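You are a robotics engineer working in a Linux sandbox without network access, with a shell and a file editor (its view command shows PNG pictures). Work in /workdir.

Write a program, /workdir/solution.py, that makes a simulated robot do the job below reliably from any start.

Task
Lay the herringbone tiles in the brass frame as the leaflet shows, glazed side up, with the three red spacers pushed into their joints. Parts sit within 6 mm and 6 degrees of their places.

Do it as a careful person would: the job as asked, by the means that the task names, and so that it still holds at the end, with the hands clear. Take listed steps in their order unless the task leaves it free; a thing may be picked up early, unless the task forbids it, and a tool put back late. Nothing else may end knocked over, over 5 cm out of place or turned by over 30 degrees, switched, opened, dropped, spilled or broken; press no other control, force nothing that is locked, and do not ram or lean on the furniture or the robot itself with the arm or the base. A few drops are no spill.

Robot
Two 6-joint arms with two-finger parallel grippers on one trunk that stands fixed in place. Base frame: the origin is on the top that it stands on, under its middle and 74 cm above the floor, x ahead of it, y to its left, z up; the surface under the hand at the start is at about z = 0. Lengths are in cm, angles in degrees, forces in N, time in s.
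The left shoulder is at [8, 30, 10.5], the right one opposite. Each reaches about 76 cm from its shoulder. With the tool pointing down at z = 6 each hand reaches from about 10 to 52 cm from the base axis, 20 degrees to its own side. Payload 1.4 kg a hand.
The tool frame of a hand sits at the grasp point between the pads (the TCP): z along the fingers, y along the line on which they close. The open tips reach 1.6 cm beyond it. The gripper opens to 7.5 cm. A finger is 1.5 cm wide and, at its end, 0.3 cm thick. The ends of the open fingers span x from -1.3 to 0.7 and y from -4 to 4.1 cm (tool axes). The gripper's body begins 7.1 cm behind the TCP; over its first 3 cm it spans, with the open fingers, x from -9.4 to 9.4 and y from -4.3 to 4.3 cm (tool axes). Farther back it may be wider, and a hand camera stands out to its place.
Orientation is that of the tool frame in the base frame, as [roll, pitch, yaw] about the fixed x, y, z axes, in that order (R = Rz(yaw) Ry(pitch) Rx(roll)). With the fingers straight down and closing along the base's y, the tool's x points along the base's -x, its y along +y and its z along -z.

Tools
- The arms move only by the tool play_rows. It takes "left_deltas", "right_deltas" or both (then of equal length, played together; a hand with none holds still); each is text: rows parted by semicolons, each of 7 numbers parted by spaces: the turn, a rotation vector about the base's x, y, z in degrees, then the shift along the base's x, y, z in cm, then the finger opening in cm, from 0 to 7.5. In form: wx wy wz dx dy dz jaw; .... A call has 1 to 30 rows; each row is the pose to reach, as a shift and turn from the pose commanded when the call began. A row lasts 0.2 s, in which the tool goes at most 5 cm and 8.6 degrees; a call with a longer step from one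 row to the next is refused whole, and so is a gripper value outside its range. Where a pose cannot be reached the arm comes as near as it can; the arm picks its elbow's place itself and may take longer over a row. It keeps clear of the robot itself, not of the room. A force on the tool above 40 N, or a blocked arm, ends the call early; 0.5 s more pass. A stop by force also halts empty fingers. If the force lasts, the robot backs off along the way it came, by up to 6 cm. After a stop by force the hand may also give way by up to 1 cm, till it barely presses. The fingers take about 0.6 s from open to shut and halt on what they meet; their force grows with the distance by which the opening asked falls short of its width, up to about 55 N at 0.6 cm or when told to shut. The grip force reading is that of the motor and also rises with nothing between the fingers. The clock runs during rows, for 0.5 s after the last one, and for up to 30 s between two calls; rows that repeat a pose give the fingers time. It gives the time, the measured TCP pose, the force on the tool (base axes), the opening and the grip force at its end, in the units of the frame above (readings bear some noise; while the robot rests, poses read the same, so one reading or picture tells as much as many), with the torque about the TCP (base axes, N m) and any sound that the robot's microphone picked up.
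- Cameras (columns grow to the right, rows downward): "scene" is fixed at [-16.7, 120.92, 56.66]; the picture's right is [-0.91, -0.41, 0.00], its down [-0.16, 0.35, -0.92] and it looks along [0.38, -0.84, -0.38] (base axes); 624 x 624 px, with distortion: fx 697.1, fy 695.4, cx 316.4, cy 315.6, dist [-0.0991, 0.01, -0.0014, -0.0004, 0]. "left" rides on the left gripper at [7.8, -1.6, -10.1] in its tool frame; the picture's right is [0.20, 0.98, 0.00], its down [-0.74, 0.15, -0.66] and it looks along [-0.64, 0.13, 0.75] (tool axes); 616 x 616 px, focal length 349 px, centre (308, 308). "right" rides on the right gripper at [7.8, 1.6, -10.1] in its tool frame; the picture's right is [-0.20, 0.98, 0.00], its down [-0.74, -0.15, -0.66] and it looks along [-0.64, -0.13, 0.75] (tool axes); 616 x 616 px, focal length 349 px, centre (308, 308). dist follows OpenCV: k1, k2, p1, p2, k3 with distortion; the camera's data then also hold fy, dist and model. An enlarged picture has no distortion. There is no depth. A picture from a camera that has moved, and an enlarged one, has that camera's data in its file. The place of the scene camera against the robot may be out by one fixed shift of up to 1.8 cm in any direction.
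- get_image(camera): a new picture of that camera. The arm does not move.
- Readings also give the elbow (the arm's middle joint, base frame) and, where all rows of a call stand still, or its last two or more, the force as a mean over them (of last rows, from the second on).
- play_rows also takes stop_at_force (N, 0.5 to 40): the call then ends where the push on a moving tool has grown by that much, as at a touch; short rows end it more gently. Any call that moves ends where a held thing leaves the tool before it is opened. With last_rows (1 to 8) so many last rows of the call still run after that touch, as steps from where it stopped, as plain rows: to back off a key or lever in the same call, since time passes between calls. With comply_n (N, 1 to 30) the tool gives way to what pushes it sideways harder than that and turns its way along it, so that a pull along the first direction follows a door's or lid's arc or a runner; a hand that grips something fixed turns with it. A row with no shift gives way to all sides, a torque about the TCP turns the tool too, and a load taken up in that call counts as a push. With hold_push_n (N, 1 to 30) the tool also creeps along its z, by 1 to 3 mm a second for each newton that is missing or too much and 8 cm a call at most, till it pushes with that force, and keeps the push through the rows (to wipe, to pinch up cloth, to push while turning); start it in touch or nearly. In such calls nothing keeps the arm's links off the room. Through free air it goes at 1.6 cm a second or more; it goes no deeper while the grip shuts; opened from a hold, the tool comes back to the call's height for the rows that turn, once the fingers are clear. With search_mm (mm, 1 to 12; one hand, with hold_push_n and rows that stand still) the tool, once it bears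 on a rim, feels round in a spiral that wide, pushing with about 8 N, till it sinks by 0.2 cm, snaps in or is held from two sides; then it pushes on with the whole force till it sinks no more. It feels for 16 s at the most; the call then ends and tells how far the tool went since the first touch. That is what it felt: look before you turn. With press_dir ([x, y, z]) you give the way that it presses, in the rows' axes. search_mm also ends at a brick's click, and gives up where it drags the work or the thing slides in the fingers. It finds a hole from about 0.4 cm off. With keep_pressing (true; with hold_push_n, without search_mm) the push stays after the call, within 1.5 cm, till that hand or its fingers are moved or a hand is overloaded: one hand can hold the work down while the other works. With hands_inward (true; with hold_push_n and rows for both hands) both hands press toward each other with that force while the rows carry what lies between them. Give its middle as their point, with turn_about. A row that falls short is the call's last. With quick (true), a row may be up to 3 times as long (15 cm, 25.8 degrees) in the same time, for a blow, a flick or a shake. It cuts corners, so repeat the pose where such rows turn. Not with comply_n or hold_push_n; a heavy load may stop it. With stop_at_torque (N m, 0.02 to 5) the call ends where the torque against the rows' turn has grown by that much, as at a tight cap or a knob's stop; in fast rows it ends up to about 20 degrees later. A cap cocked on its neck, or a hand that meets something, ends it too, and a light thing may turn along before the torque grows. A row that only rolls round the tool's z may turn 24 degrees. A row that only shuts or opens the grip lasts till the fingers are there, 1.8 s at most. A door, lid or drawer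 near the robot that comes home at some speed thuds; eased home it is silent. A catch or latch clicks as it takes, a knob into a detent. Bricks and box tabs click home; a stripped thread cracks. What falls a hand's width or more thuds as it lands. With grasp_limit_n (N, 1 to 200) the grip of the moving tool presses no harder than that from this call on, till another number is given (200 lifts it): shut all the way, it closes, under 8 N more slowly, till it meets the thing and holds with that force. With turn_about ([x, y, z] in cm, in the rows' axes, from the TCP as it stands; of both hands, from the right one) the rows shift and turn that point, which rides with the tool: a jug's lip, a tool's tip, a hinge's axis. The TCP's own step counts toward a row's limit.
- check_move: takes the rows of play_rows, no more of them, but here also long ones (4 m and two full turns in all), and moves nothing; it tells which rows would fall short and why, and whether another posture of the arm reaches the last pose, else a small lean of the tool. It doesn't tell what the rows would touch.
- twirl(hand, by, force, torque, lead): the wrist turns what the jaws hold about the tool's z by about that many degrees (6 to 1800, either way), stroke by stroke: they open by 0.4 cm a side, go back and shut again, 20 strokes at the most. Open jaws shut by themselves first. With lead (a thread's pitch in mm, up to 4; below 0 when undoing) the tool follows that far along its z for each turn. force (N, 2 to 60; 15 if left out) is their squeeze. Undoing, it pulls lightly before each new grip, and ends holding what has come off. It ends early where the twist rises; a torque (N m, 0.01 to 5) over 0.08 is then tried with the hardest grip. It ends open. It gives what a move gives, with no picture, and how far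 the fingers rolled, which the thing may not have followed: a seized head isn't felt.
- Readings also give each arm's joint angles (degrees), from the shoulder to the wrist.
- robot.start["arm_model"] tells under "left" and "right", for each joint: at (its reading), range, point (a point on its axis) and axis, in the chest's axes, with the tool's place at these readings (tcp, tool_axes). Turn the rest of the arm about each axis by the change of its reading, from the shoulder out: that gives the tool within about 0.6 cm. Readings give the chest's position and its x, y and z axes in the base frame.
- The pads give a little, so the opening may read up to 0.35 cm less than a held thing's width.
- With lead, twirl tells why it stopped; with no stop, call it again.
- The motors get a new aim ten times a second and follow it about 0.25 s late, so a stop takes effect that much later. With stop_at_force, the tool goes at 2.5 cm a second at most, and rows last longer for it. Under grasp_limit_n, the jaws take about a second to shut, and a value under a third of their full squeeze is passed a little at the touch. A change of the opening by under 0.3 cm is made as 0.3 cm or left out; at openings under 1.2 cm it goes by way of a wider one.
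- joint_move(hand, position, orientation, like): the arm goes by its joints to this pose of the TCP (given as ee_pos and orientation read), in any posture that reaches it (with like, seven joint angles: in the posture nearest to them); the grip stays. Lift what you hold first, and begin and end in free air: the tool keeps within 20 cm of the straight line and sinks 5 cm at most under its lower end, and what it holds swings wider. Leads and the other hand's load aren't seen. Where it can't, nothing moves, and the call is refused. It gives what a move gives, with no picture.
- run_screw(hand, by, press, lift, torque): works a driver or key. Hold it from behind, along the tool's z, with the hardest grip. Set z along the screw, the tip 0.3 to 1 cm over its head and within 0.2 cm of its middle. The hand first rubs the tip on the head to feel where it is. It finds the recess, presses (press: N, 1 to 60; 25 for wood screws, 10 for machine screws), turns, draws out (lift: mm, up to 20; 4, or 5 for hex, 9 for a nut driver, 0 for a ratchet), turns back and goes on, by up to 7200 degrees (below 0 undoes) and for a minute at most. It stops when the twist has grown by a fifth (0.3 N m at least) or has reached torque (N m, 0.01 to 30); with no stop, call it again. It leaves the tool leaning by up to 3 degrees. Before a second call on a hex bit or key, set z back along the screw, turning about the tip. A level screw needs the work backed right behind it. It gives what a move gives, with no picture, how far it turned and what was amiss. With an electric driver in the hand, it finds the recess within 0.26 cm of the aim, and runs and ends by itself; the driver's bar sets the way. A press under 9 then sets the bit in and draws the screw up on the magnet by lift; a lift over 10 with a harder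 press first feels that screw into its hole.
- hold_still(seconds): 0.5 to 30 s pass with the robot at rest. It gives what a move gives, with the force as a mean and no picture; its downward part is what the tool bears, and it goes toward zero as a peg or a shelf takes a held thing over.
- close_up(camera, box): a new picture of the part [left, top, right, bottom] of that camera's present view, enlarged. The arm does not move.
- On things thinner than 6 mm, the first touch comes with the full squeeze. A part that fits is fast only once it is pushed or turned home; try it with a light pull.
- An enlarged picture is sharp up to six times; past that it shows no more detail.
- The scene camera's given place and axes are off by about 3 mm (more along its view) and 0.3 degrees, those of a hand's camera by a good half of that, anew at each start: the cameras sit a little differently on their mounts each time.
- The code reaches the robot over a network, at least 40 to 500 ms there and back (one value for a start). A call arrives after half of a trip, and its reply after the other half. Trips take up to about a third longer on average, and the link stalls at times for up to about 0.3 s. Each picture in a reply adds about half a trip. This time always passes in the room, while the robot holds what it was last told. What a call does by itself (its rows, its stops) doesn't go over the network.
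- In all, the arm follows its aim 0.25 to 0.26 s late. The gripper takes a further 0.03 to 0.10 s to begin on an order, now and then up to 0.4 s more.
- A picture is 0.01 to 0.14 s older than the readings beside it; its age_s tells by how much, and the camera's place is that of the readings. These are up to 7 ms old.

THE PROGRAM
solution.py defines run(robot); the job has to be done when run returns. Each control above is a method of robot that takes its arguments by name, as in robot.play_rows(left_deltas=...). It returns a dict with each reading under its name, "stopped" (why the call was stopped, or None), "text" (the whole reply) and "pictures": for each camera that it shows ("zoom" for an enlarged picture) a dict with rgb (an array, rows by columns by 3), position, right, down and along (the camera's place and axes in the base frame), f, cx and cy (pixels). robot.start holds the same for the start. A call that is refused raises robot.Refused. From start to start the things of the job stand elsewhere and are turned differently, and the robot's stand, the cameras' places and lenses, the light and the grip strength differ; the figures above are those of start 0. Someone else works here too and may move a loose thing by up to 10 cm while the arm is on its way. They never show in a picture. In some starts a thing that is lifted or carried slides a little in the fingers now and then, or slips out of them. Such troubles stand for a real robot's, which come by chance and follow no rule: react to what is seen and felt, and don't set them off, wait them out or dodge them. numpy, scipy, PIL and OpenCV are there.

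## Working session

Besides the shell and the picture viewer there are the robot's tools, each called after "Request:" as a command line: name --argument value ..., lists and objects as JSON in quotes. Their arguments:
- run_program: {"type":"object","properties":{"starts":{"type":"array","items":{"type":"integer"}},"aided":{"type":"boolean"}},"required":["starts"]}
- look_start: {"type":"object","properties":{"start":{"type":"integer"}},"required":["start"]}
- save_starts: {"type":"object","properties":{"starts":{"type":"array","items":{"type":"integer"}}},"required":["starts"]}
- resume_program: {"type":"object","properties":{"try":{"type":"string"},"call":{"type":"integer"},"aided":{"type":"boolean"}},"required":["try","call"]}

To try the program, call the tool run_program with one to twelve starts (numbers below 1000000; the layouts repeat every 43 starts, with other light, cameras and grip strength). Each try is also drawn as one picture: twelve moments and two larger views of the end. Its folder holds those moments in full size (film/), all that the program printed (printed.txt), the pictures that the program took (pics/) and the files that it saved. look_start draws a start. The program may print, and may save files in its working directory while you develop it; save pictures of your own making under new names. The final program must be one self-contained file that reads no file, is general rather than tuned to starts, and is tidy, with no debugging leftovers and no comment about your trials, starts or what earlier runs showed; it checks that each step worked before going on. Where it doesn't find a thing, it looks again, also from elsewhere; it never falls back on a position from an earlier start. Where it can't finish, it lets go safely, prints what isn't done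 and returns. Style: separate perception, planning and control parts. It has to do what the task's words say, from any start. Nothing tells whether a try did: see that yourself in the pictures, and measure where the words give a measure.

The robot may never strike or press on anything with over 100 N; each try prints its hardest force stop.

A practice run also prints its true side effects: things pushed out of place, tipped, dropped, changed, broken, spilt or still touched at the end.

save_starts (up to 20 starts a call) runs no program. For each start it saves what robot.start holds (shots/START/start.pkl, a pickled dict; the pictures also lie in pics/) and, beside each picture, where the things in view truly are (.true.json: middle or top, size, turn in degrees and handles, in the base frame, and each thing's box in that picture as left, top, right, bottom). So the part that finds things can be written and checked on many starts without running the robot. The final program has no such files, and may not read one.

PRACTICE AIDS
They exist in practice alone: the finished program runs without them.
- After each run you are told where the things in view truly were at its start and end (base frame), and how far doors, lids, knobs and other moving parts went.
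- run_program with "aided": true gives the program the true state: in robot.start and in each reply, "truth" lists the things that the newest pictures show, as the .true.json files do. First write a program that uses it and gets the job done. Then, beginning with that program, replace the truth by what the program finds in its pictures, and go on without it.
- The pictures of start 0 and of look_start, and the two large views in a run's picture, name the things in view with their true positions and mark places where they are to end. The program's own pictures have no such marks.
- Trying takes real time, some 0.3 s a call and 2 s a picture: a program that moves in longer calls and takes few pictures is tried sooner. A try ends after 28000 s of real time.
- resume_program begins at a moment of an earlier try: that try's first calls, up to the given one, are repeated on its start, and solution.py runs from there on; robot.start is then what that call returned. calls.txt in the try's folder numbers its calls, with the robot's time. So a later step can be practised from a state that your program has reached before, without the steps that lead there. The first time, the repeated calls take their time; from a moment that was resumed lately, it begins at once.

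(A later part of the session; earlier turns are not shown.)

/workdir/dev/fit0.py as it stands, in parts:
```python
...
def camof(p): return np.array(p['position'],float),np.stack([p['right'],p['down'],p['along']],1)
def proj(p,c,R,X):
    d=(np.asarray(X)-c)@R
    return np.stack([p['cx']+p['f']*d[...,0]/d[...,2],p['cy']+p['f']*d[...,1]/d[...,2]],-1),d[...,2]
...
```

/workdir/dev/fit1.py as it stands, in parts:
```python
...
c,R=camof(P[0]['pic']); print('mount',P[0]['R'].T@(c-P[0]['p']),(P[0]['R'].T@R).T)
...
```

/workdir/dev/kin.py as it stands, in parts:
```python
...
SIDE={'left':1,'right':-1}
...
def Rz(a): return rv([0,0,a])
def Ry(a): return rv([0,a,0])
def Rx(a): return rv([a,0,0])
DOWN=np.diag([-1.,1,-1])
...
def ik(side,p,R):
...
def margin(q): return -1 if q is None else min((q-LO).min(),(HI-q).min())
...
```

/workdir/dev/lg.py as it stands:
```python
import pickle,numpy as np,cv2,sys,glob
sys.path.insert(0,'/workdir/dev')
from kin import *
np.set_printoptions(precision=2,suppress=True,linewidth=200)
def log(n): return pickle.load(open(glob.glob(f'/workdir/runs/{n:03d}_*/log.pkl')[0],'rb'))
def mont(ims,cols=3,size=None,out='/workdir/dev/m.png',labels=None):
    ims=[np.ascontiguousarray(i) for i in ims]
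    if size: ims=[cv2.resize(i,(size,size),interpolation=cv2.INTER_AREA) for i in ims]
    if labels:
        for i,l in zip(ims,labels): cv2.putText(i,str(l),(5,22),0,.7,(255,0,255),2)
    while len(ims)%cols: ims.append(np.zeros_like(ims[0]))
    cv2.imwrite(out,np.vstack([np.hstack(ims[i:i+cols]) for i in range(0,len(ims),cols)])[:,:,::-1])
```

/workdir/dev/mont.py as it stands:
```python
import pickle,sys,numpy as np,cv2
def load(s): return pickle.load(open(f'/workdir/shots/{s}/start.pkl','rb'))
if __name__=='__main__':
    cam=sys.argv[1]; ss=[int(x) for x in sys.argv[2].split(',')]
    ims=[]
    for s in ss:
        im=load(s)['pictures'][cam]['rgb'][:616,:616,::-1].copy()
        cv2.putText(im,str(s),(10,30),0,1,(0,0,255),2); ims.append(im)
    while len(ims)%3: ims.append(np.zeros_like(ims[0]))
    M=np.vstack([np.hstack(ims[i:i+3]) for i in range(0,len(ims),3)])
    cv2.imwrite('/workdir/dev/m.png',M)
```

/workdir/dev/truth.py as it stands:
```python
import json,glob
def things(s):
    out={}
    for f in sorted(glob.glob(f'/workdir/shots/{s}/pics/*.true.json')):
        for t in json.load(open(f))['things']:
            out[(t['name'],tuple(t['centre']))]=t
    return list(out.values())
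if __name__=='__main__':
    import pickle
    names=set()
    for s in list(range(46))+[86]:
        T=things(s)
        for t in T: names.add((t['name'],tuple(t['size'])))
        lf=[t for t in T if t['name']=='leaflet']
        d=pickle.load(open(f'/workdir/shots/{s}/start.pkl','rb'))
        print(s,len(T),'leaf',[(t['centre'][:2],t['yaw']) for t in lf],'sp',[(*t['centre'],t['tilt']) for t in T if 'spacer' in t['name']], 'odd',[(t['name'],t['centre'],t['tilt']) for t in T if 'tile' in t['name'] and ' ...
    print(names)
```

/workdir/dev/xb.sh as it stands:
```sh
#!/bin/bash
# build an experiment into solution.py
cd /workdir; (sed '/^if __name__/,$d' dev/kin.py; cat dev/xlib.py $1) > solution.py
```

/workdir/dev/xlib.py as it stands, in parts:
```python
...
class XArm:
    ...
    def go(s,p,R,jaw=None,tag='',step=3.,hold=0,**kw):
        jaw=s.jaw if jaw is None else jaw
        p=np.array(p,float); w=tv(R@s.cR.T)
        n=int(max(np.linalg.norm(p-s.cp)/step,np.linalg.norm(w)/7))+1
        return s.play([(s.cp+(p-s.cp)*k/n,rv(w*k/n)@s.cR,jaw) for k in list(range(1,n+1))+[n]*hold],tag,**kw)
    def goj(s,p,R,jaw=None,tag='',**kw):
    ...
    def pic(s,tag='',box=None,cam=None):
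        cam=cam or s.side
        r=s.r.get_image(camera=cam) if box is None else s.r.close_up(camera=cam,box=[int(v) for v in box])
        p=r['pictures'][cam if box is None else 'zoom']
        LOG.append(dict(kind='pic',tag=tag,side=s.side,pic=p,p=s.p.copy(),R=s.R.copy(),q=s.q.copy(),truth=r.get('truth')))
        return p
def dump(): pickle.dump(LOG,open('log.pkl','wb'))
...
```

```bash
cd /workdir
python3 - <<'E'
import sys; sys.path.insert(0,'/workdir/dev')
from lg import *
from mont import load
ims=[]
for s in range(8):
    d=load(s)
    for side in ['left','right']:
        p=d['pictures'][side]; R=Ro.from_euler('xyz',d[side+'_orientation'],degrees=True).as_matrix()
        if s<4: print(s,side,R.T@(p['position']-d[side+'_ee_pos']),np.round((R.T@np.stack([p['right'],p['down'],p['along']],1)).T.ravel()*100,1),p['f'],p['cx'],p['rgb'].shape,p.get('dist'))
    im=d['pictures']['left']['rgb']
    ims.append(cv2.resize(im[210:330,170:450],None,fx=2,fy=2,interpolation=cv2.INTER_CUBIC))
mont(ims,cols=3)
print(sorted({(load(s)['pictures']['left']['f'],load(s)['pictures']['left']['rgb'].shape,tuple(load(s)['pictures']['left'].keys())[-4:]) for s in range(46)}))
E
cat > dev/x2.py <<'E'
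def run(robot):
    a=XArm(robot,'left'); b=XArm(robot,'right')
    b.goj([27,-22,14],pose(90,40))
    def zoom(tag,X,w):
        p=b.pic(tag+'f'); d=np.array(X)-p['position']; u=308+p['f']*(d@p['right'])/(d@p['along']); v=308+p['f']*(d@p['down'])/(d@p['along'])
        b.pic(tag,box=[u-w,v-w,u+w,v+w])
    a.goj([25,10,7],pose(0),jaw=4); zoom('side',[27,10,16],170); b.pic('sidez',box=[220,200,380,360])
    a.goj([27,10,7],pose(-90),jaw=4); zoom('front',[27,10,16],170); b.pic('frontz',box=[220,200,380,360])
    a.goj([27,10,7],pose(-90),jaw=0); a.go(a.cp,a.cR,hold=3); b.pic('frontc',box=[220,200,380,360])
    for j in [0,1.6,3,4.8,6,7.5]:
        a.go(a.cp,a.cR,jaw=j,hold=3); print(j,a.last['left_finger_gap'],a.last['left_finger_force']); a.pic('jaw%g'%j); a.pic('jawz%g'%j,box=[170,170,450,450])
    dump()
E
dev/xb.sh dev/x2.py
```

```text
0 left [  7.67  -1.67 -10.06] [ 20.5  97.9  -0.2 -73.8  15.3 -65.7 -64.3  13.6  75.4] 348.6 308.0 (616, 616, 3) None
0 right [  7.81   1.5  -10.09] [-20.1  98.   -0.1 -73.9 -15.3 -65.6 -64.3 -13.1  75.4] 348.6 308.0 (616, 616, 3) None
1 left [  7.83  -1.68 -10.1 ] [ 20.2  97.9   0.2 -73.8  15.3 -65.7 -64.3  13.2  75.4] 348.6 308.0 (616, 616, 3) None
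1 right [  7.86   1.71 -10.05] [-20.5  97.9   0.  -73.8 -15.4 -65.7 -64.3 -13.5  75.4] 348.6 308.0 (616, 616, 3) None
2 left [  7.8   -1.53 -10.05] [ 20.4  97.9   0.1 -73.8  15.5 -65.6 -64.3  13.4  75.4] 348.6 308.0 (616, 616, 3) None
2 right [  7.66   1.72 -10.03] [-20.2  97.9   0.1 -73.8 -15.1 -65.7 -64.3 -13.4  75.4] 348.6 308.0 (616, 616, 3) None
3 left [  7.83  -1.59 -10.08] [ 20.1  98.   -0.  -73.9  15.2 -65.6 -64.3  13.2  75.5] 348.6 308.0 (616, 616, 3) None
3 right [  7.77   1.73 -10.06] [-20.4  97.9  -0.  -73.9 -15.4 -65.6 -64.3 -13.3  75.4] 348.6 308.0 (616, 616, 3) None
[(348.6, (616, 616, 3), ('cx', 'cy', 'age_s', 'rgb'))]
```

View /workdir/dev/m.png

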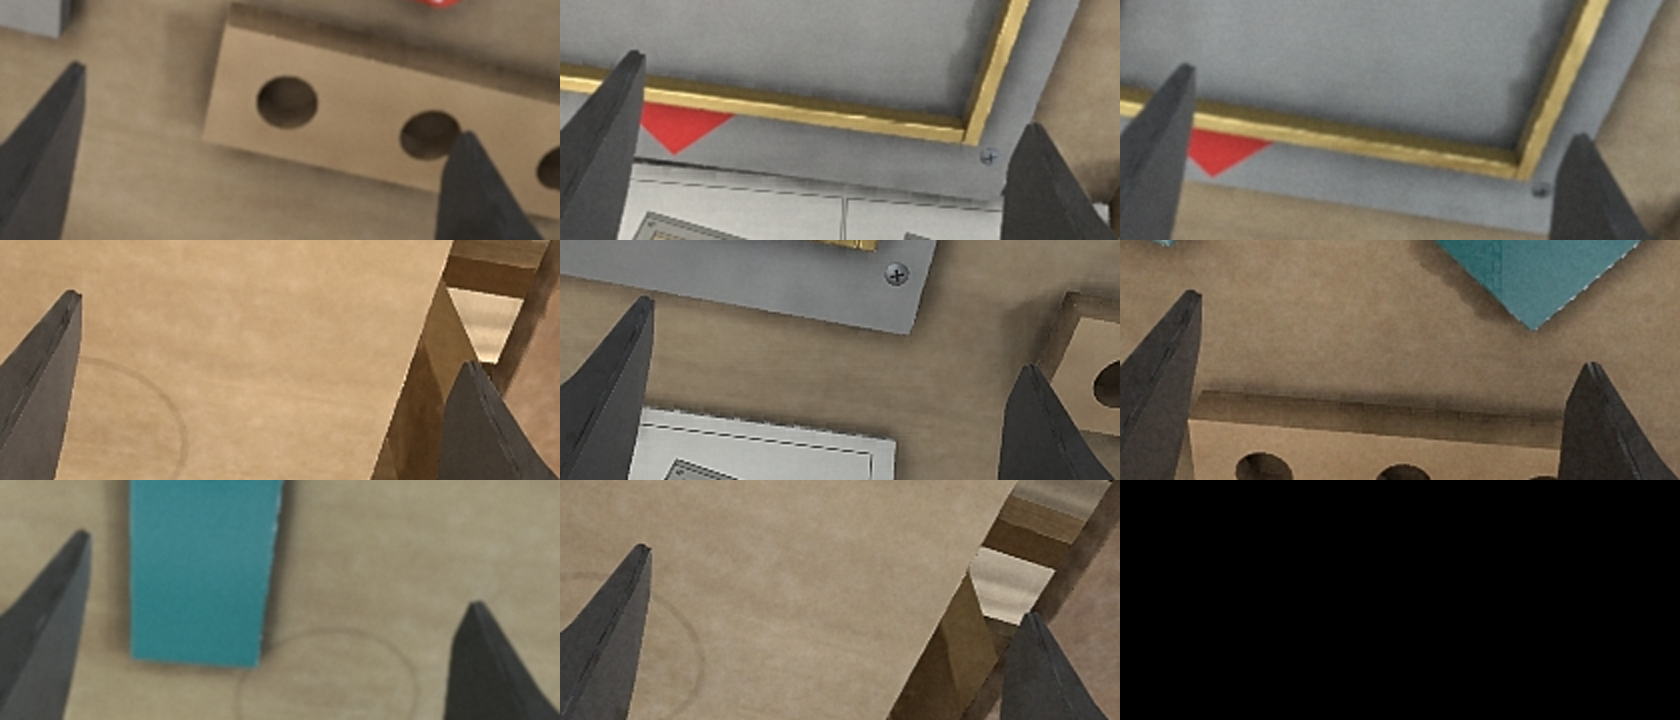

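Request:
run_program --starts '[4]'

```text
start 4: the program ran to its end; ended at 26 s after 30 calls; force stops 0; side effects: none; picture: runs/007_start4/film.png
truly, at the start (base frame, cm): long teal tile middle [11.5, 50.2, 0.6], turned 145.0 degrees; long teal tile middle [28.1, 61.1, 0.6], turned -82.0 degrees; long teal tile middle [17.6, 66.6, 0.6], turned -86.0 degrees; square teal tile middle [30.9, 41.9, 0.6], turned 157.0 degrees; square teal tile middle [37.1, 59.2, 0.6], turned -64.0 degrees; long white tile middle [31.2, 1.4, 0.6], turned -98.0 degrees; long white tile middle [4.8, 12.9, 0.6], turned 33.0 degrees; long white tile middle [24.7, -12.9, 0.6], turned -17.0 degrees; square white tile middle [40.1, -2.1, 0.6], turned 100.0 degrees; square white tile middle [36.9, -11.7, 0.6], turned -74.0 degrees; red tile spacer middle [48.0, 58.9, 1.4], turned 23.0 degrees; red tile spacer middle [21.1, 47.4, 1.2], turned -54.0 degrees; red tile spacer middle [9.2, 46.2, 1.2], turned -131.0 degrees; leaflet middle [59.5, 12.9, 13.3], turned -88.0 degrees; thinset carton middle [62.0, 66.0, 7.0], turned -82.0 degrees
truly, at the end (base frame, cm): long teal tile middle [11.5, 50.2, 0.6], turned 145.0 degrees; long teal tile middle [28.1, 61.1, 0.6], turned -82.0 degrees; long teal tile middle [17.6, 66.6, 0.6], turned -86.0 degrees; square teal tile middle [30.9, 41.9, 0.6], turned 157.0 degrees; square teal tile middle [37.1, 59.2, 0.6], turned -64.0 degrees; long white tile middle [31.2, 1.4, 0.6], turned -98.0 degrees; long white tile middle [4.8, 12.9, 0.6], turned 33.0 degrees; long white tile middle [24.7, -12.9, 0.6], turned -17.0 degrees; square white tile middle [40.1, -2.1, 0.6], turned 100.0 degrees; square white tile middle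 [36.9, -11.7, 0.6], turned -74.0 degrees; red tile spacer middle [48.0, 58.9, 1.4], turned 23.0 degrees; red tile spacer middle [21.1, 47.4, 1.2], turned -54.0 degrees; red tile spacer middle [9.2, 46.2, 1.2], turned -131.0 degrees; leaflet middle [59.5, 12.9, 13.3], turned -88.0 degrees
0 0.0 41.9
1.6 1.6 0.1
3 3.01 0.1
4.8 4.8 0.2
6 6.0 0.1
7.5 7.5 0.1
```

```bash
cd /workdir; python3 - <<'E'
import sys; sys.path.insert(0,'/workdir/dev')
from lg import *
from fit0 import proj,camof
L=log(7)
P={l['tag']:l for l in L if l['kind']=='pic'}
ims=[]
for t in ['side','front','sidez','frontz','frontc','jawz0']:
    l=P[t]; im=l['pic']['rgb'].copy()
    if t!='jawz0':
        m=[x for x in L[:[id(k) for k in L].index(id(l))] if x['kind']=='move' and x['side']=='left'][-1]
        p=np.array(m['reply']['left_ee_pos']); R=Ro.from_euler('xyz',m['reply']['left_orientation'],degrees=True).as_matrix()
        for a in range(-12,13,2):
            for z in range(-26,3,2):
                X=p+R@([a,0,z] if t.startswith('side') else [0,a,z]); uv,_=proj(l['pic'],*camof(l['pic']),X)
                cv2.circle(im,(int(uv[0]),int(uv[1])),3 if a==0 or z==0 else 1,(255,0,0) if z%10 else (255,255,0),-1)
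    ims.append(im)
mont(ims)
E
```

```text
(no output)
```

View /workdir/dev/m.png

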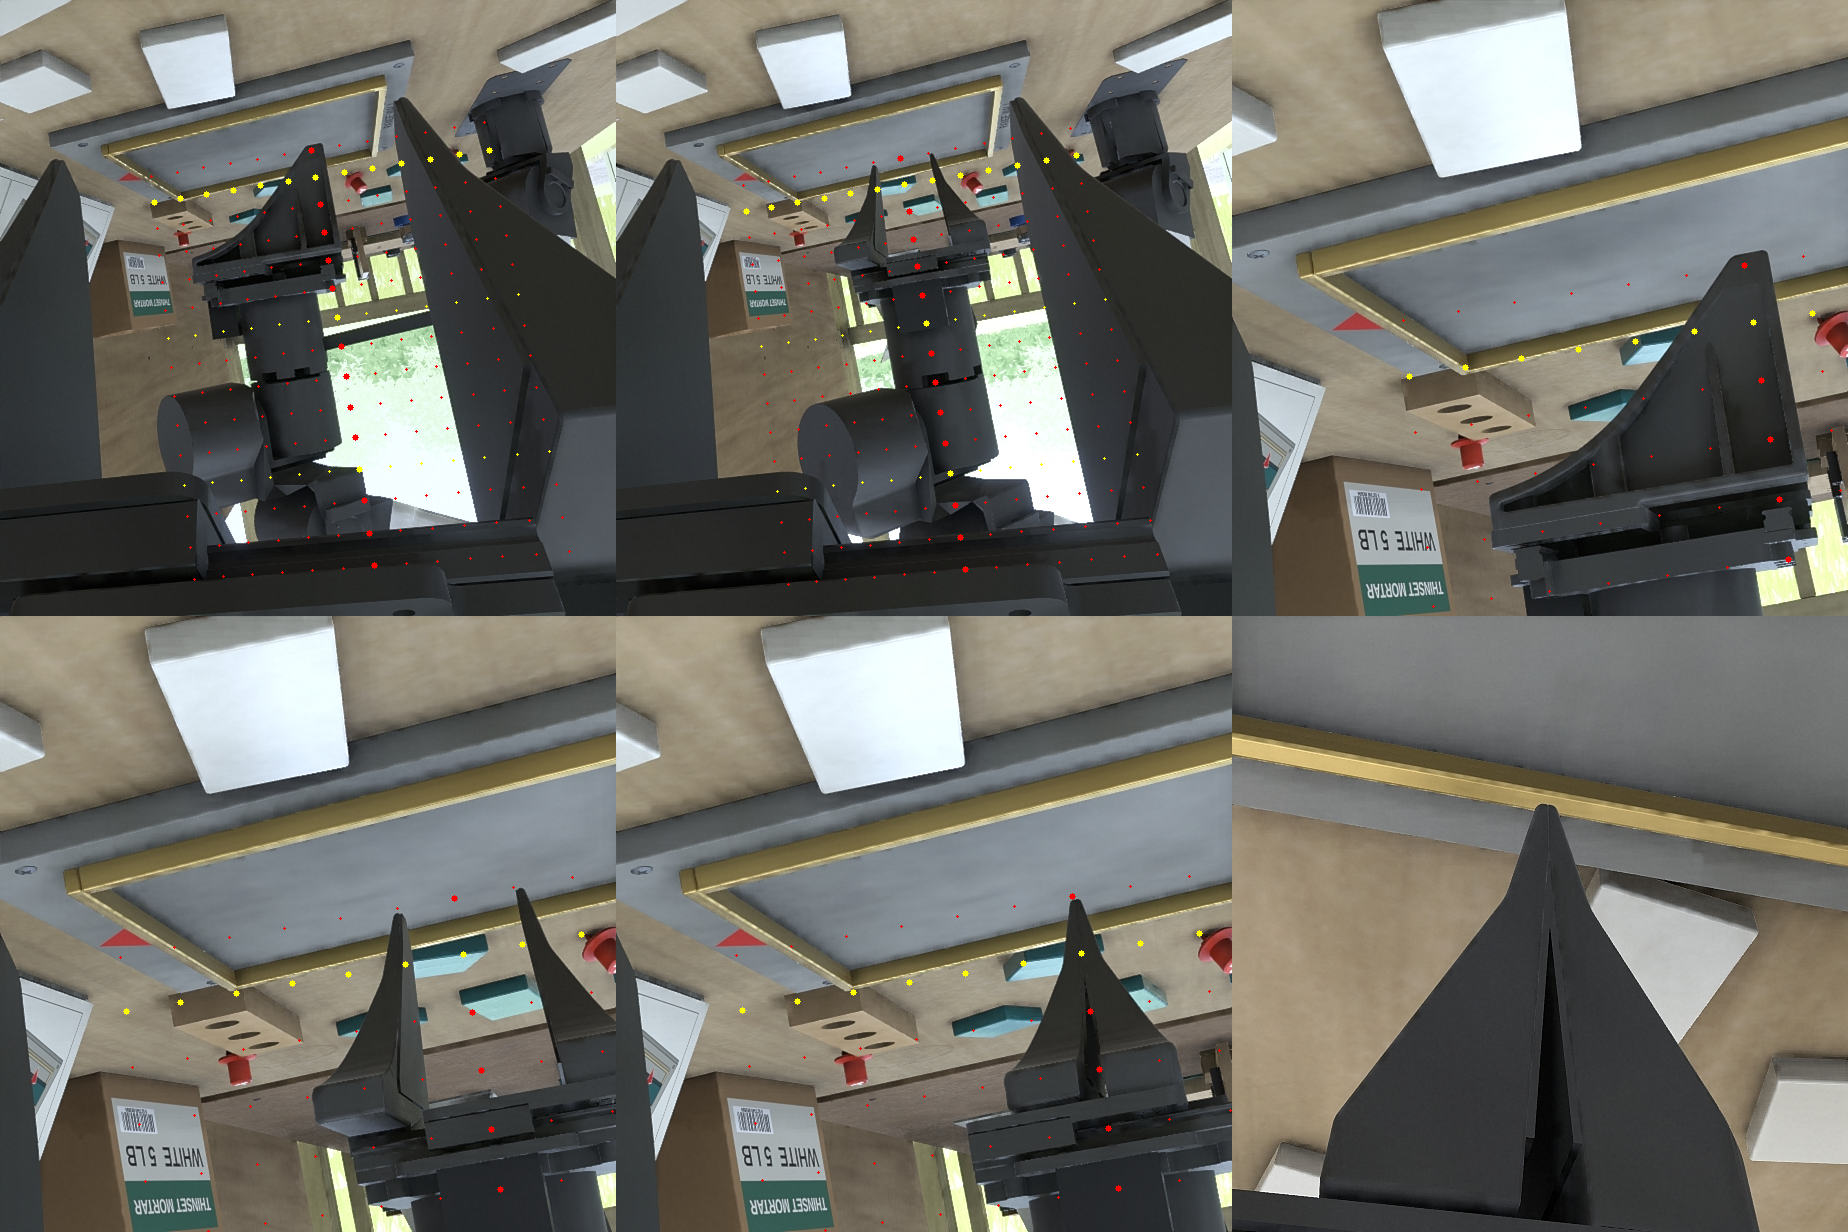

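```bash
cd /workdir
cat > dev/cov.py <<'E'
from lg import *
from truth import things
from mont import load
def mount(side):
    s=SIDE[side]
    R=np.array([[.203*s,.979,0],[-.738,.153*s,-.657],[-.643,.133*s,.754]]).T
    u,_,v=np.linalg.svd(R); return np.array([7.8,-1.62*s,-10.07]),u@v
SEC=[(1.6,-.5,.45,.25),(0,-1.5,.65,.6),(-2,-3.2,.75,1.5),(-4,-7,.85,2.7),(-6,-9.2,.9,2.8)]
def pieces(g):
    out=[]
    for s in (1,-1):
        ring=[[(x,s*(g/2+y),z) for x in (x0,x1) for y in (0,t)] for z,x0,x1,t in SEC]
        out+=[np.array(a+b) for a,b in zip(ring,ring[1:])]
    out.append(np.array([(x,y,z) for x in(-9.4,1.2) for y in(-4.4,4.4) for z in(-5.9,-8.3)]))
    out.append(np.array([(x,y,z) for x in(-8,-1.) for y in(-3.2,3.2) for z in(-8,-14)]))
    return out
def gmask(side,g):
    c,R=mount(side); m=np.zeros((616,616),np.uint8)
    for P in pieces(g):
        d=(P-c)@R; uv=308+348.6*d[:,:2]/d[:,2:]
        cv2.fillConvexPoly(m,cv2.convexHull(uv.astype(np.int32)),1)
    return m
def pose(yaw,tilt=0,roll=0): return Rz(yaw)@Ry(-tilt)@Rx(roll)@DOWN
SURV=[(0,29,16,0,0),(-32,30,20,0,14),(-45,22,15,-30,0),(-85,11,12,-35,0),(-20,12,13,0,0),(40,13,13,0,0),(85,16,15,15,0),(50,27,16,10,0),(22,31,21,-10,16)]
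def sp(side,az,r,z,yr,t):
    s=SIDE[side]; return np.array([6,30*s,z])+Rz(az*s)@[r,0,0],pose(s*(az+yr),t)
if __name__=='__main__':
    L=log(7); ims=[]
    for l in L:
        if l['kind']=='pic' and l['tag'] in('jaw1.6','jaw4.8','jaw7.5'):
            im=l['pic']['rgb'].copy(); cs,_=cv2.findContours(gmask('left',float(l['tag'][3:])),cv2.RETR_LIST,cv2.CHAIN_APPROX_NONE); cv2.drawContours(im,cs,-1,(255,0,0),1); ims.append(im)
    mont(ims)
    print([round(margin(ik('left',*sp('left',*v))),1) for v in SURV])
    M={s:cv2.dilate(gmask(s,7.5),np.ones((9,9))) for s in SIDE}
    for s in range(43):
        for t in things(s):
            if 'tile' not in t['name']: continue
            X=np.array(t['centre'])+np.array([(i*t['size'][0]/2,j*t['size'][1]/2,0) for i in(-1,0,1) for j in (-1,0,1)])@Rz(t['yaw']).T
            seen=[]
            for side in SIDE:
                for v in SURV:
                    p,R=sp(side,*v); c,Rm=mount(side); d=(X-p-R@c)@(R@Rm); uv=308+348.6*d[:,:2]/d[:,2:]
                    if d[:,2].min()>1 and uv.min()>5 and uv.max()<610 and not M[side][uv[:,1].astype(int),uv[:,0].astype(int)].any(): seen.append(round(np.linalg.norm(d[4])))
            if len(seen)<2 or min(seen)>48: print(s,t['name'],t['centre'],seen)
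E
cd dev; python3 cov.py
```

```text
[np.float64(2.8), np.float64(8.3), np.float64(6.9), np.float64(6.8), np.float64(6.3), np.float64(7.2), np.float64(4.9), np.float64(3.8), np.float64(7.6)]
0 long teal tile [32.5, 39.9, 0.6] [28]
0 long teal tile [19.0, 40.9, 0.6] [25]
0 long white tile [23.7, -18.0, 0.6] [25]
0 red tile spacer [42.0, -5.4, 1.2] [36]
1 long teal tile [13.6, 47.5, 0.6] [26]
1 long teal tile [15.7, 63.0, 0.6] []
1 long teal tile [25.1, 59.2, 0.6] [30]
1 square teal tile [24.1, 45.1, 0.6] [29]
1 long white tile [13.7, 10.1, 0.6] [27]
1 red tile spacer [31.7, 37.5, 2.7] [25]
1 red tile spacer [57.7, 47.6, 1.2] [44]
2 long teal tile [24.3, 42.1, 0.6] [31]
2 long teal tile [25.7, 75.3, 0.6] []
2 long white tile [40.8, 6.6, 0.6] [35]
2 long white tile [8.1, 13.2, 0.6] [25]
2 square white tile [46.5, -7.9, 0.6] [38]
2 red tile spacer [13.2, 53.9, 2.5] [27]
3 square teal tile [40.6, -2.4, 0.6] [36]
3 square teal tile [41.7, 6.0, 0.6] [36]
3 long white tile [30.8, -73.6, 0.6] [41]
3 long white tile [41.2, -59.2, 0.6] [39]
3 square white tile [13.6, -54.1, 0.6] [29]
3 red tile spacer [17.7, 4.7, 1.2] [31]
4 long teal tile [28.1, 61.1, 0.6] [32]
4 long teal tile [17.6, 66.6, 0.6] []
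4 square teal tile [37.1, 59.2, 0.6] [37]
4 long white tile [4.8, 12.9, 0.6] [26]
4 long white tile [24.7, -12.9, 0.6] [27]
4 square white tile [40.1, -2.1, 0.6] [36]
5 long teal tile [27.8, 31.5, 0.6] [28]
5 long white tile [15.7, 2.4, 0.6] []
5 long white tile [27.6, -36.3, 0.6] []
5 long white tile [45.0, -36.5, 0.6] [34]
5 red tile spacer [43.7, 6.0, 2.7] [35]
6 long white tile [33.9, -36.0, 0.6] [27]
6 red tile spacer [43.3, 6.4, 1.2] [36]
7 long teal tile [39.2, 4.4, 0.6] [35]
7 square teal tile [66.4, -2.8, 0.6] [56, 54, 57]
7 square teal tile [19.8, 23.6, 0.6] [25]
7 long white tile [31.2, -62.0, 0.6] []
7 long white tile [13.4, -59.5, 0.6] [31]
7 square white tile [23.6, -44.3, 0.6] [28]
7 square white tile [40.4, -57.5, 0.6] [37]
7 red tile spacer [65.8, -0.9, 2.5] [54, 53]
8 long teal tile [31.1, 32.0, 0.6] [26]
8 long white tile [11.8, -5.1, 0.6] [30]
8 long white tile [21.6, -37.7, 0.6] [28]
8 long white tile [47.5, -39.7, 0.6] [36]
9 long teal tile [62.1, 43.4, 0.6] [47]
9 long teal tile [41.7, 53.4, 0.6] [36]
9 long white tile [48.8, -14.1, 0.6] [38]
9 long white tile [38.7, -5.4, 0.6] [34]
9 red tile spacer [54.7, 36.6, 1.4] [38]
9 red tile spacer [28.9, 61.7, 1.2] [32]
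10 long teal tile [21.8, 40.5, 0.6] [29]
10 long teal tile [35.8, 32.4, 0.6] [27]
10 long teal tile [42.3, 57.6, 0.6] [38]
10 square teal tile [63.6, 42.6, 0.6] [48]
10 long white tile [21.4, -16.5, 0.6] [25]
10 long white tile [41.8, -2.4, 0.6] [37]
10 square white tile [10.1, 1.3, 0.6] [33]
10 red tile spacer [37.4, 55.9, 1.4] [35]
10 red tile spacer [34.3, 38.9, 1.2] [28]
11 long teal tile [39.4, 54.8, 0.6] [36]
11 long teal tile [29.1, 65.8, 0.6] [35]
11 square teal tile [37.4, 35.2, 0.6] [28]
11 long white tile [15.5, 7.0, 0.6] []
12 long teal tile [34.5, 29.7, 0.6] [27]
12 long teal tile [20.8, 28.6, 0.6] [25]
12 square teal tile [64.6, 20.8, 0.6] [51]
12 long white tile [29.9, -25.5, 0.6] [30]
12 long white tile [41.0, -43.4, 0.6] [33]
12 long white tile [27.4, -44.8, 0.6] [26]
13 long teal tile [19.8, -4.1, 0.6] []
13 square teal tile [41.2, 7.8, 0.6] [35]
13 long white tile [13.2, -59.0, 0.6] [31]
13 long white tile [47.7, -61.8, 0.6] [43]
13 square white tile [46.3, -46.0, 0.6] [36]
13 square white tile [31.0, -71.4, 0.6] [39]
14 long teal tile [8.2, 10.9, 0.6] []
14 long teal tile [15.2, 34.1, 0.6] [24]
14 long white tile [25.6, -10.9, 0.6] [28]
14 long white tile [24.9, -28.3, 0.6] [27]
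14 long white tile [34.4, -39.7, 0.6] [29]
14 square white tile [45.1, -22.4, 0.6] [36]
14 red tile spacer [48.1, 19.1, 1.4] [37]
15 long teal tile [1.0, 11.8, 0.6] []
15 long teal tile [-4.5, 21.5, 0.6] [26]
15 square teal tile [18.4, 20.9, 0.6] [25]
15 square teal tile [15.7, 43.8, 0.6] [26]
15 long white tile [-0.6, -16.2, 0.6] []
15 long white tile [24.0, -42.3, 0.6] []
15 square white tile [27.1, -30.9, 0.6] [28]
15 square white tile [30.9, -16.5, 0.6] [28]
15 red tile spacer [13.2, 4.1, 2.7] []
16 long teal tile [14.5, -6.9, 0.6] []
16 long teal tile [60.8, 12.6, 0.6] []
16 long white tile [36.3, -34.6, 0.6] [28]
16 long white tile [20.1, -39.8, 0.6] [28]
16 long white tile [14.9, -52.2, 0.6] [28]
16 square white tile [43.9, -43.7, 0.6] [34]
17 long teal tile [51.3, 15.8, 0.6] []
17 long teal tile [8.4, 9.5, 0.6] [29]
17 square teal tile [42.3, -5.3, 0.6] [36]
17 long white tile [33.1, -64.4, 0.6] [35]
17 long white tile [40.5, -43.7, 0.6] [32]
17 square white tile [16.0, -42.3, 0.6] [25]
17 square white tile [11.5, -55.8, 0.6] [30]
17 red tile spacer [26.1, 16.8, 1.4] [25]
18 long teal tile [62.2, 15.0, 0.6] []
18 long teal tile [19.3, 29.2, 0.6] [25]
18 long white tile [31.3, -33.9, 0.6] [26]
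18 long white tile [41.2, -60.9, 0.6] [40]
18 square white tile [55.6, -45.0, 0.6] [42]
18 square white tile [46.5, -41.2, 0.6] [35]
19 long teal tile [42.0, 27.4, 0.6] [35]
19 long teal tile [6.1, 13.2, 0.6] [26]
19 long teal tile [27.7, 44.8, 0.6] [26]
19 square teal tile [43.0, 43.5, 0.6] [34]
19 long white tile [14.0, -7.9, 0.6] []
19 long white tile [33.1, -23.5, 0.6] [33]
19 square white tile [23.8, -14.4, 0.6] [26]
20 long teal tile [31.3, 14.6, 0.6] []
20 long teal tile [27.3, 36.5, 0.6] []
20 square teal tile [25.8, 25.8, 0.6] [28]
20 long white tile [38.2, -31.2, 0.6] [28]
20 long white tile [24.0, -36.0, 0.6] [26]
20 square white tile [45.0, -22.6, 0.6] [36]
20 red tile spacer [52.8, 41.5, 1.2] [39]
21 long teal tile [22.7, 16.6, 0.6] [25]
21 long teal tile [30.2, 33.5, 0.6] [30]
21 long white tile [27.8, -39.5, 0.6] []
21 long white tile [44.2, -40.5, 0.6] [34]
21 square white tile [46.7, -50.6, 0.6] [38]
21 red tile spacer [58.0, 14.5, 1.2] []
22 long teal tile [37.8, 2.3, 0.6] [35]
22 long teal tile [17.3, -2.4, 0.6] []
22 square teal tile [59.6, -2.4, 0.6] [51, 49]
22 long white tile [28.3, -55.9, 0.6] [37]
22 long white tile [18.6, -65.8, 0.6] []
22 square white tile [45.4, -44.0, 0.6] [35]
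22 square white tile [42.2, -57.8, 0.6] [38]
23 long teal tile [13.8, 10.0, 0.6] [27]
23 long white tile [52.5, -47.8, 0.6] [40]
23 long white tile [24.1, -26.6, 0.6] [27]
23 red tile spacer [24.5, 30.3, 1.4] [26]
23 red tile spacer [42.7, -2.5, 2.7] [36]
24 long teal tile [12.2, -0.3, 0.6] []
24 long teal tile [18.1, 19.9, 0.6] [25]
24 long white tile [36.2, -51.1, 0.6] [33]
24 long white tile [4.3, -60.4, 0.6] [33]
24 long white tile [24.2, -65.7, 0.6] []
24 square white tile [18.3, -26.9, 0.6] [24]
24 square white tile [25.5, -44.0, 0.6] [29]
24 red tile spacer [37.7, -31.1, 2.7] [26]
25 long teal tile [21.8, 31.3, 0.6] [25]
25 long teal tile [16.2, 18.5, 0.6] [24]
25 long white tile [16.7, -28.9, 0.6] [24]
25 long white tile [17.3, -47.8, 0.6] [27]
25 long white tile [41.1, -59.2, 0.6] [39]
25 square white tile [18.4, -60.7, 0.6] []
26 long teal tile [13.7, 10.0, 0.6] [27]
26 long teal tile [38.1, 31.0, 0.6] [28]
26 square teal tile [48.4, 46.5, 0.6] [37]
26 long white tile [13.2, -7.8, 0.6] []
26 long white tile [25.4, -34.4, 0.6] [27]
26 long white tile [41.2, -39.6, 0.6] [32]
26 red tile spacer [55.7, 36.0, 1.4] [38]
27 long teal tile [16.9, 10.5, 0.6] [27]
27 long teal tile [29.5, 12.0, 0.6] [29]
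27 long teal tile [32.1, 24.9, 0.6] [32]
27 square teal tile [53.6, 15.0, 0.6] []
27 long white tile [19.3, -44.4, 0.6] [27]
27 long white tile [32.7, -56.0, 0.6] [34]
27 long white tile [10.3, -59.5, 0.6] [32]
27 square white tile [45.3, -63.9, 0.6] [43]
27 square white tile [26.2, -65.4, 0.6] [34]
27 red tile spacer [18.6, 4.1, 1.4] [32]
27 red tile spacer [43.0, 4.2, 1.2] [37]
28 long teal tile [47.3, 37.3, 0.6] [36]
28 long teal tile [61.9, 14.6, 0.6] []
28 square teal tile [65.4, 25.1, 0.6] [51]
28 long white tile [15.9, -22.5, 0.6] [24]
28 long white tile [52.4, -46.0, 0.6] [40]
28 long white tile [12.4, -42.1, 0.6] [25]
28 square white tile [15.8, 0.7, 0.6] []
29 long teal tile [48.4, 44.3, 0.6] [37]
29 long teal tile [16.3, 34.2, 0.6] [25]
29 long white tile [20.8, -18.7, 0.6] []
29 long white tile [31.5, -36.3, 0.6] [27]
29 red tile spacer [42.2, 43.1, 1.2] [33]
30 long teal tile [22.8, 16.1, 0.6] [26]
30 long teal tile [18.9, 39.3, 0.6] [25]
30 square teal tile [37.4, 32.9, 0.6] [28]
30 long white tile [43.9, -48.9, 0.6] [35]
30 long white tile [8.7, -10.4, 0.6] [28]
30 square white tile [23.8, -25.8, 0.6] [27]
31 long teal tile [33.9, 15.3, 0.6] [30]
31 long teal tile [39.9, 32.3, 0.6] [29]
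31 long teal tile [24.1, 37.1, 0.6] [26]
31 square teal tile [65.0, 19.3, 0.6] [52]
31 long white tile [27.0, -25.6, 0.6] [29]
31 long white tile [29.2, -37.4, 0.6] []
31 long white tile [16.1, -42.3, 0.6] [25]
31 red tile spacer [47.3, -8.6, 2.7] [37]
32 long teal tile [16.0, 1.5, 0.6] []
32 square teal tile [41.0, -0.8, 0.6] [37]
32 long white tile [24.6, -43.5, 0.6] []
32 long white tile [24.7, -68.6, 0.6] []
32 square white tile [47.7, -43.7, 0.6] [36]
32 square white tile [40.7, -57.1, 0.6] [37]
33 long teal tile [16.5, 39.2, 0.6] [24]
33 square teal tile [33.7, 36.9, 0.6] [28]
33 long white tile [29.1, -24.1, 0.6] [30]
33 long white tile [27.6, -37.0, 0.6] []
34 long teal tile [30.9, 15.5, 0.6] [28]
34 long teal tile [11.1, 6.6, 0.6] [29]
34 long teal tile [42.3, 39.6, 0.6] [33]
34 long white tile [20.6, -42.4, 0.6] [27]
34 long white tile [41.3, -25.7, 0.6] [34]
34 square white tile [16.9, -4.5, 0.6] []
34 red tile spacer [19.8, 2.4, 1.2] [34]
35 long teal tile [13.8, 9.7, 0.6] [28]
35 long teal tile [19.6, 38.4, 0.6] [27]
35 long teal tile [45.5, 35.0, 0.6] [35]
35 square teal tile [32.2, 35.6, 0.6] [27]
35 long white tile [11.5, -14.1, 0.6] []
35 long white tile [31.4, -24.7, 0.6] [32]
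35 long white tile [48.5, -44.2, 0.6] [37]
35 red tile spacer [33.9, 28.7, 1.5] [25]
36 long teal tile [51.1, 65.2, 0.6] []
36 long teal tile [29.0, 63.5, 0.6] [34]
36 long teal tile [15.2, 38.9, 0.6] [24]
36 square teal tile [34.2, 41.0, 0.6] [29]
36 square teal tile [62.0, 52.2, 0.6] [48]
36 long white tile [11.8, 13.2, 0.6] [25]
36 red tile spacer [21.6, 63.3, 1.2] []
36 red tile spacer [56.5, 63.7, 1.2] []
37 long teal tile [20.7, 23.8, 0.6] [25]
37 long teal tile [15.0, 49.8, 0.6] [27]
37 long teal tile [46.3, 53.3, 0.6] [38]
37 square teal tile [36.1, 34.1, 0.6] [28]
37 square teal tile [27.1, 37.0, 0.6] []
37 long white tile [18.1, -31.2, 0.6] [24]
37 long white tile [40.7, -32.2, 0.6] [29]
37 long white tile [32.5, -13.1, 0.6] [30]
37 square white tile [8.3, -7.3, 0.6] [30]
37 square white tile [47.6, -18.3, 0.6] [37]
37 red tile spacer [53.5, 14.6, 1.2] []
38 long teal tile [15.7, 5.2, 0.6] [30]
38 long teal tile [49.9, 22.8, 0.6] [39]
38 square teal tile [39.5, -0.1, 0.6] [37]
38 long white tile [41.6, -68.8, 0.6] [45]
38 long white tile [21.3, -52.4, 0.6] [27]
38 long white tile [41.1, -42.9, 0.6] [33]
38 square white tile [17.4, -68.0, 0.6] []
38 red tile spacer [12.2, 6.9, 2.5] [28]
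39 long teal tile [32.8, 43.2, 0.6] [30]
39 long teal tile [40.7, 61.7, 0.6] [40]
39 long teal tile [11.8, 72.0, 0.6] []
39 square teal tile [60.3, 51.3, 0.6] [47]
39 long white tile [42.9, 6.4, 0.6] [36]
39 square white tile [40.7, -9.0, 0.6] [34]
39 square white tile [16.3, -7.8, 0.6] []
39 red tile spacer [47.6, 66.7, 1.4] [46]
39 red tile spacer [40.6, 59.5, 2.5] [37]
40 long teal tile [47.1, 47.8, 0.6] [37]
40 long teal tile [30.8, 29.1, 0.6] []
40 square teal tile [44.4, 22.7, 0.6] [36]
40 square teal tile [19.5, 19.9, 0.6] [25]
40 long white tile [42.9, -38.0, 0.6] [33]
40 long white tile [8.0, -13.9, 0.6] [25]
40 long white tile [27.3, -29.9, 0.6] []
41 long teal tile [46.4, 68.0, 0.6] [46]
41 long teal tile [20.1, 40.2, 0.6] [26]
41 square teal tile [16.3, 67.5, 0.6] []
41 long white tile [11.4, -0.3, 0.6] []
41 square white tile [43.4, 4.6, 0.6] [37]
41 red tile spacer [53.5, 62.9, 1.2] [50]
42 long teal tile [17.0, -23.6, 0.6] [24]
42 long teal tile [9.5, -9.3, 0.6] [29]
42 square teal tile [63.8, -7.1, 0.6] [56, 51]
42 square teal tile [62.0, 2.2, 0.6] [51, 52]
42 long white tile [4.9, -46.3, 0.6] [26]
42 square white tile [45.3, -41.1, 0.6] [35]
42 square white tile [17.9, -71.9, 0.6] []
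```

View /workdir/dev/m.png

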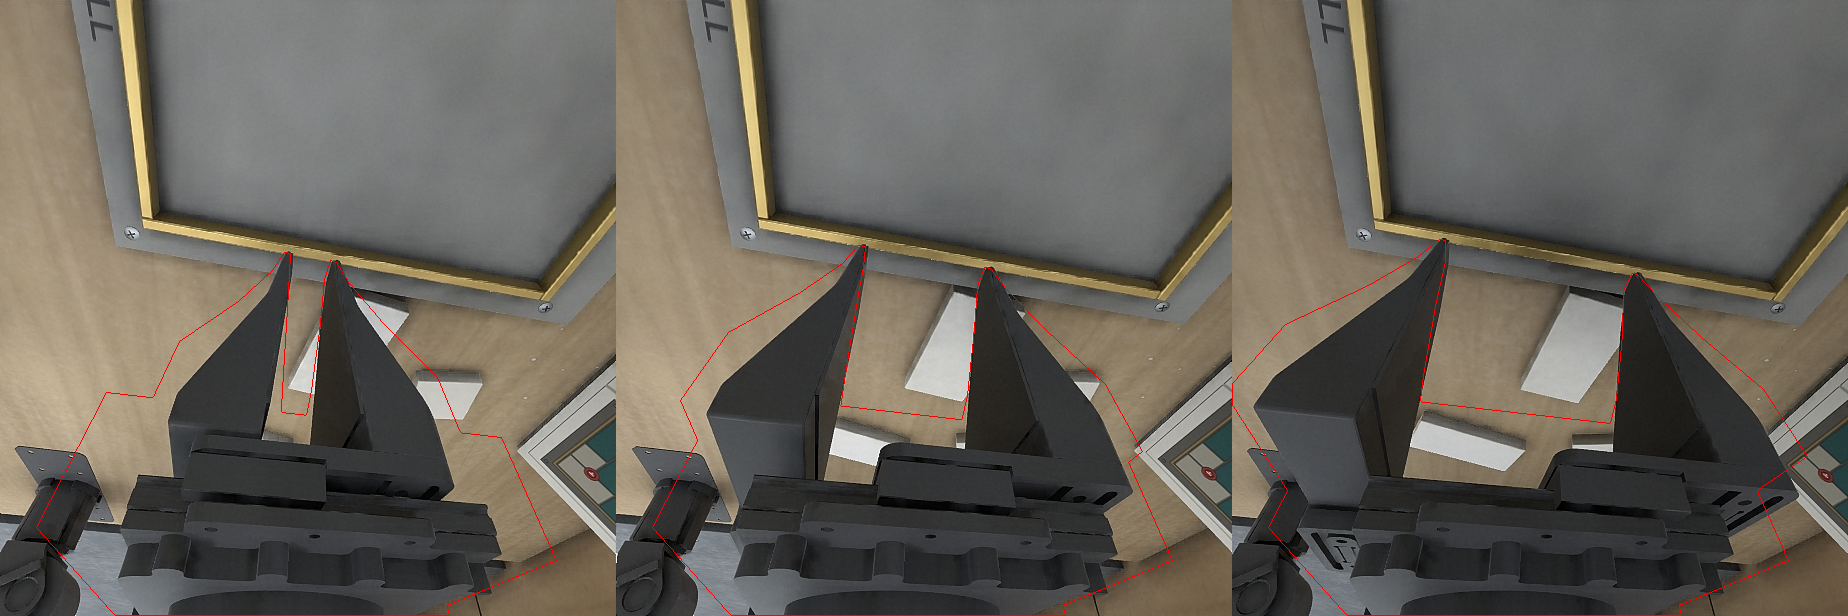

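```bash
cd /workdir/dev; sed -i 's/^SEC=.*/SEC=[(1.6,-.5,.45,.25),(0,-1.5,.65,.55),(-2,-3.2,.75,1.25),(-4,-7,.85,2.15),(-6.6,-9.2,.9,2.25)]/; s/for x in(-9.4,1.2) for y in(-4.4,4.4) for z in(-5.9,-8.3)/for x in(-9.4,1.0) for y in(-3.9,3.9) for z in(-6.5,-8.3)/' cov.py; cat > cov2.py <<'E'
from cov import *
import itertools
rng=np.random.default_rng(0)
T=[]
for s in range(43):
    for t in things(s):
        if 'tile' in t['name']:
            for k in range(2): T.append((np.array(t['centre'])+np.r_[rng.normal(0,3,2)*k,0],t['size'],t['yaw']+k*rng.uniform(0,180)))
T=[t for t in T if min(np.hypot(t[0][0]-6,abs(t[0][1])-30),np.hypot(*t[0][:2]))>9]
X=np.array([c+np.array([(i*sz[0]/2,j*sz[1]/2,0) for i in(-1,0,1) for j in (-1,0,1)])@Rz(y).T for c,sz,y in T])
M={(s,g):cv2.dilate(gmask(s,g),np.ones((7,7))) for s in SIDE for g in(0,7.5)}
def vis(v,g):
    out=np.zeros(len(X))
    for side in SIDE:
        p,R=sp(side,*v); c,Rm=mount(side); cam=p+R@c; d=(X-cam)@(R@Rm); uv=308+348.6*d[...,:2]/np.maximum(d[...,2:],.1)
        ok=(d[...,2]>1)&(uv.min(2)>6)&(uv.max(2)<610); uv=np.clip(uv,0,615).astype(int)
        ok&=M[side,g][uv[...,1],uv[...,0]]==0
        el=cam[2]/np.linalg.norm(d[:,4],axis=1)
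        out+=np.where(ok.all(1),1,np.where(ok.sum(1)>=8,.4,0))*np.clip(el/.6,0,1)**2
    return out
C=[]
for az,r,z,yr,t in itertools.product(range(-100,101,20),[10,14,18,24,30],[13,16,19,22],[-60,-30,0,30,60],[0,10,20]):
    v=(az,r,z,yr,t); p,R=sp('left',*v); q=ik('left',p,R)
    if margin(q)<3 or (az<-50 and r>14) or (az<-30 and r>24) or (az>50 and r>24): continue
    for g in (0,7.5): C.append((v,g,vis(v,g)))
V=np.array([c[2] for c in C]); sel=[]
sc=lambda a:(1-np.exp(-1.6*a)).sum(-1)
for k in range(9): sel.append(int(sc(V[sel].sum(0)+V).argmax()))
for it in range(3):
    for k in range(9): sel[k]=int(sc(V[sel[:k]+sel[k+1:]].sum(0)+V).argmax())
tot=V[sel].sum(0); print(sorted((C[i][0],C[i][1]) for i in sel)); print(len(X),[(tot<x).sum() for x in(.1,.45,.9,1.5)]); print([T[i][0][:2].round() for i in np.where(tot<.3)[0]][:20])
E
python3 cov2.py
```

```text
[((-100, 10, 16, -30, 20), 0), ((-80, 14, 19, 30, 20), 0), ((-40, 24, 22, -30, 20), 0), ((-40, 24, 22, -30, 20), 0), ((-20, 24, 22, -30, 20), 0), ((0, 14, 19, 30, 20), 7.5), ((20, 10, 16, 30, 20), 0), ((20, 24, 22, 0, 20), 0), ((40, 18, 22, 0, 20), 7.5)]
1087 [np.int64(0), np.int64(1), np.int64(3), np.int64(13)]
[array([ -1., -43.])]
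```

```bash
cd /workdir; df -h . | tail -1; sed -i "s/LOG.append(dict(kind='pic',tag=tag,side=s.side,pic=p,/LOG.append(dict(kind='pic',tag=tag,side=s.side,jaw=s.last[s.side+'_finger_gap'],pic={k:v for k,v in p.items() if k!='rgb'},/" dev/xlib.py
cat >> dev/lg.py <<'E'
def rundir(n): return glob.glob(f'/workdir/runs/{n:03d}_*')[0]
def pics(n):
    P=[l for l in log(n) if l['kind']=='pic']
    F=[f for f in sorted(glob.glob(rundir(n)+'/pics/*.png'),key=lambda f:int(f.split('/')[-1].split('_')[0])) if not f.split('/')[-1].startswith('000')]
    for l,f in zip(P,F):
        if 'rgb' not in l['pic']: l['pic']['rgb']=cv2.imread(f)[:,:,::-1].copy()
    return P
E
cat > dev/x3.py <<'E'
SURV=[(0,29,16,0,0,7.5),(-20,24,22,-30,20,.3),(-40,24,22,-30,20,.3),(-80,14,19,30,20,.3),(-100,10,16,-30,20,.3),(-30,12,13,0,0,.3),(0,14,19,30,20,7.5),(20,24,22,0,20,7.5),(40,18,22,0,20,7.5),(60,11,15,25,10,.3)]
def sp(side,az,r,z,yr,t,j):
    s=SIDE[side]; return np.array([6,30*s,z])+Rz(az*s)@[r,0,0],pose(s*(az+yr),t),j
def run(robot):
    A=[XArm(robot,s) for s in('left','right')]
    A[1].goj(*sp('right',*SURV[0])); A[1].goj(*sp('right',*SURV[-1]))
    for a in A:
        for i,v in enumerate(SURV):
            a.goj(*sp(a.side,*v)); a.pic('s%d'%i)
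    dump()
E
dev/xb.sh dev/x3.py
```

```text
/dev/vda        252G  1.7G   80G   3% /
```

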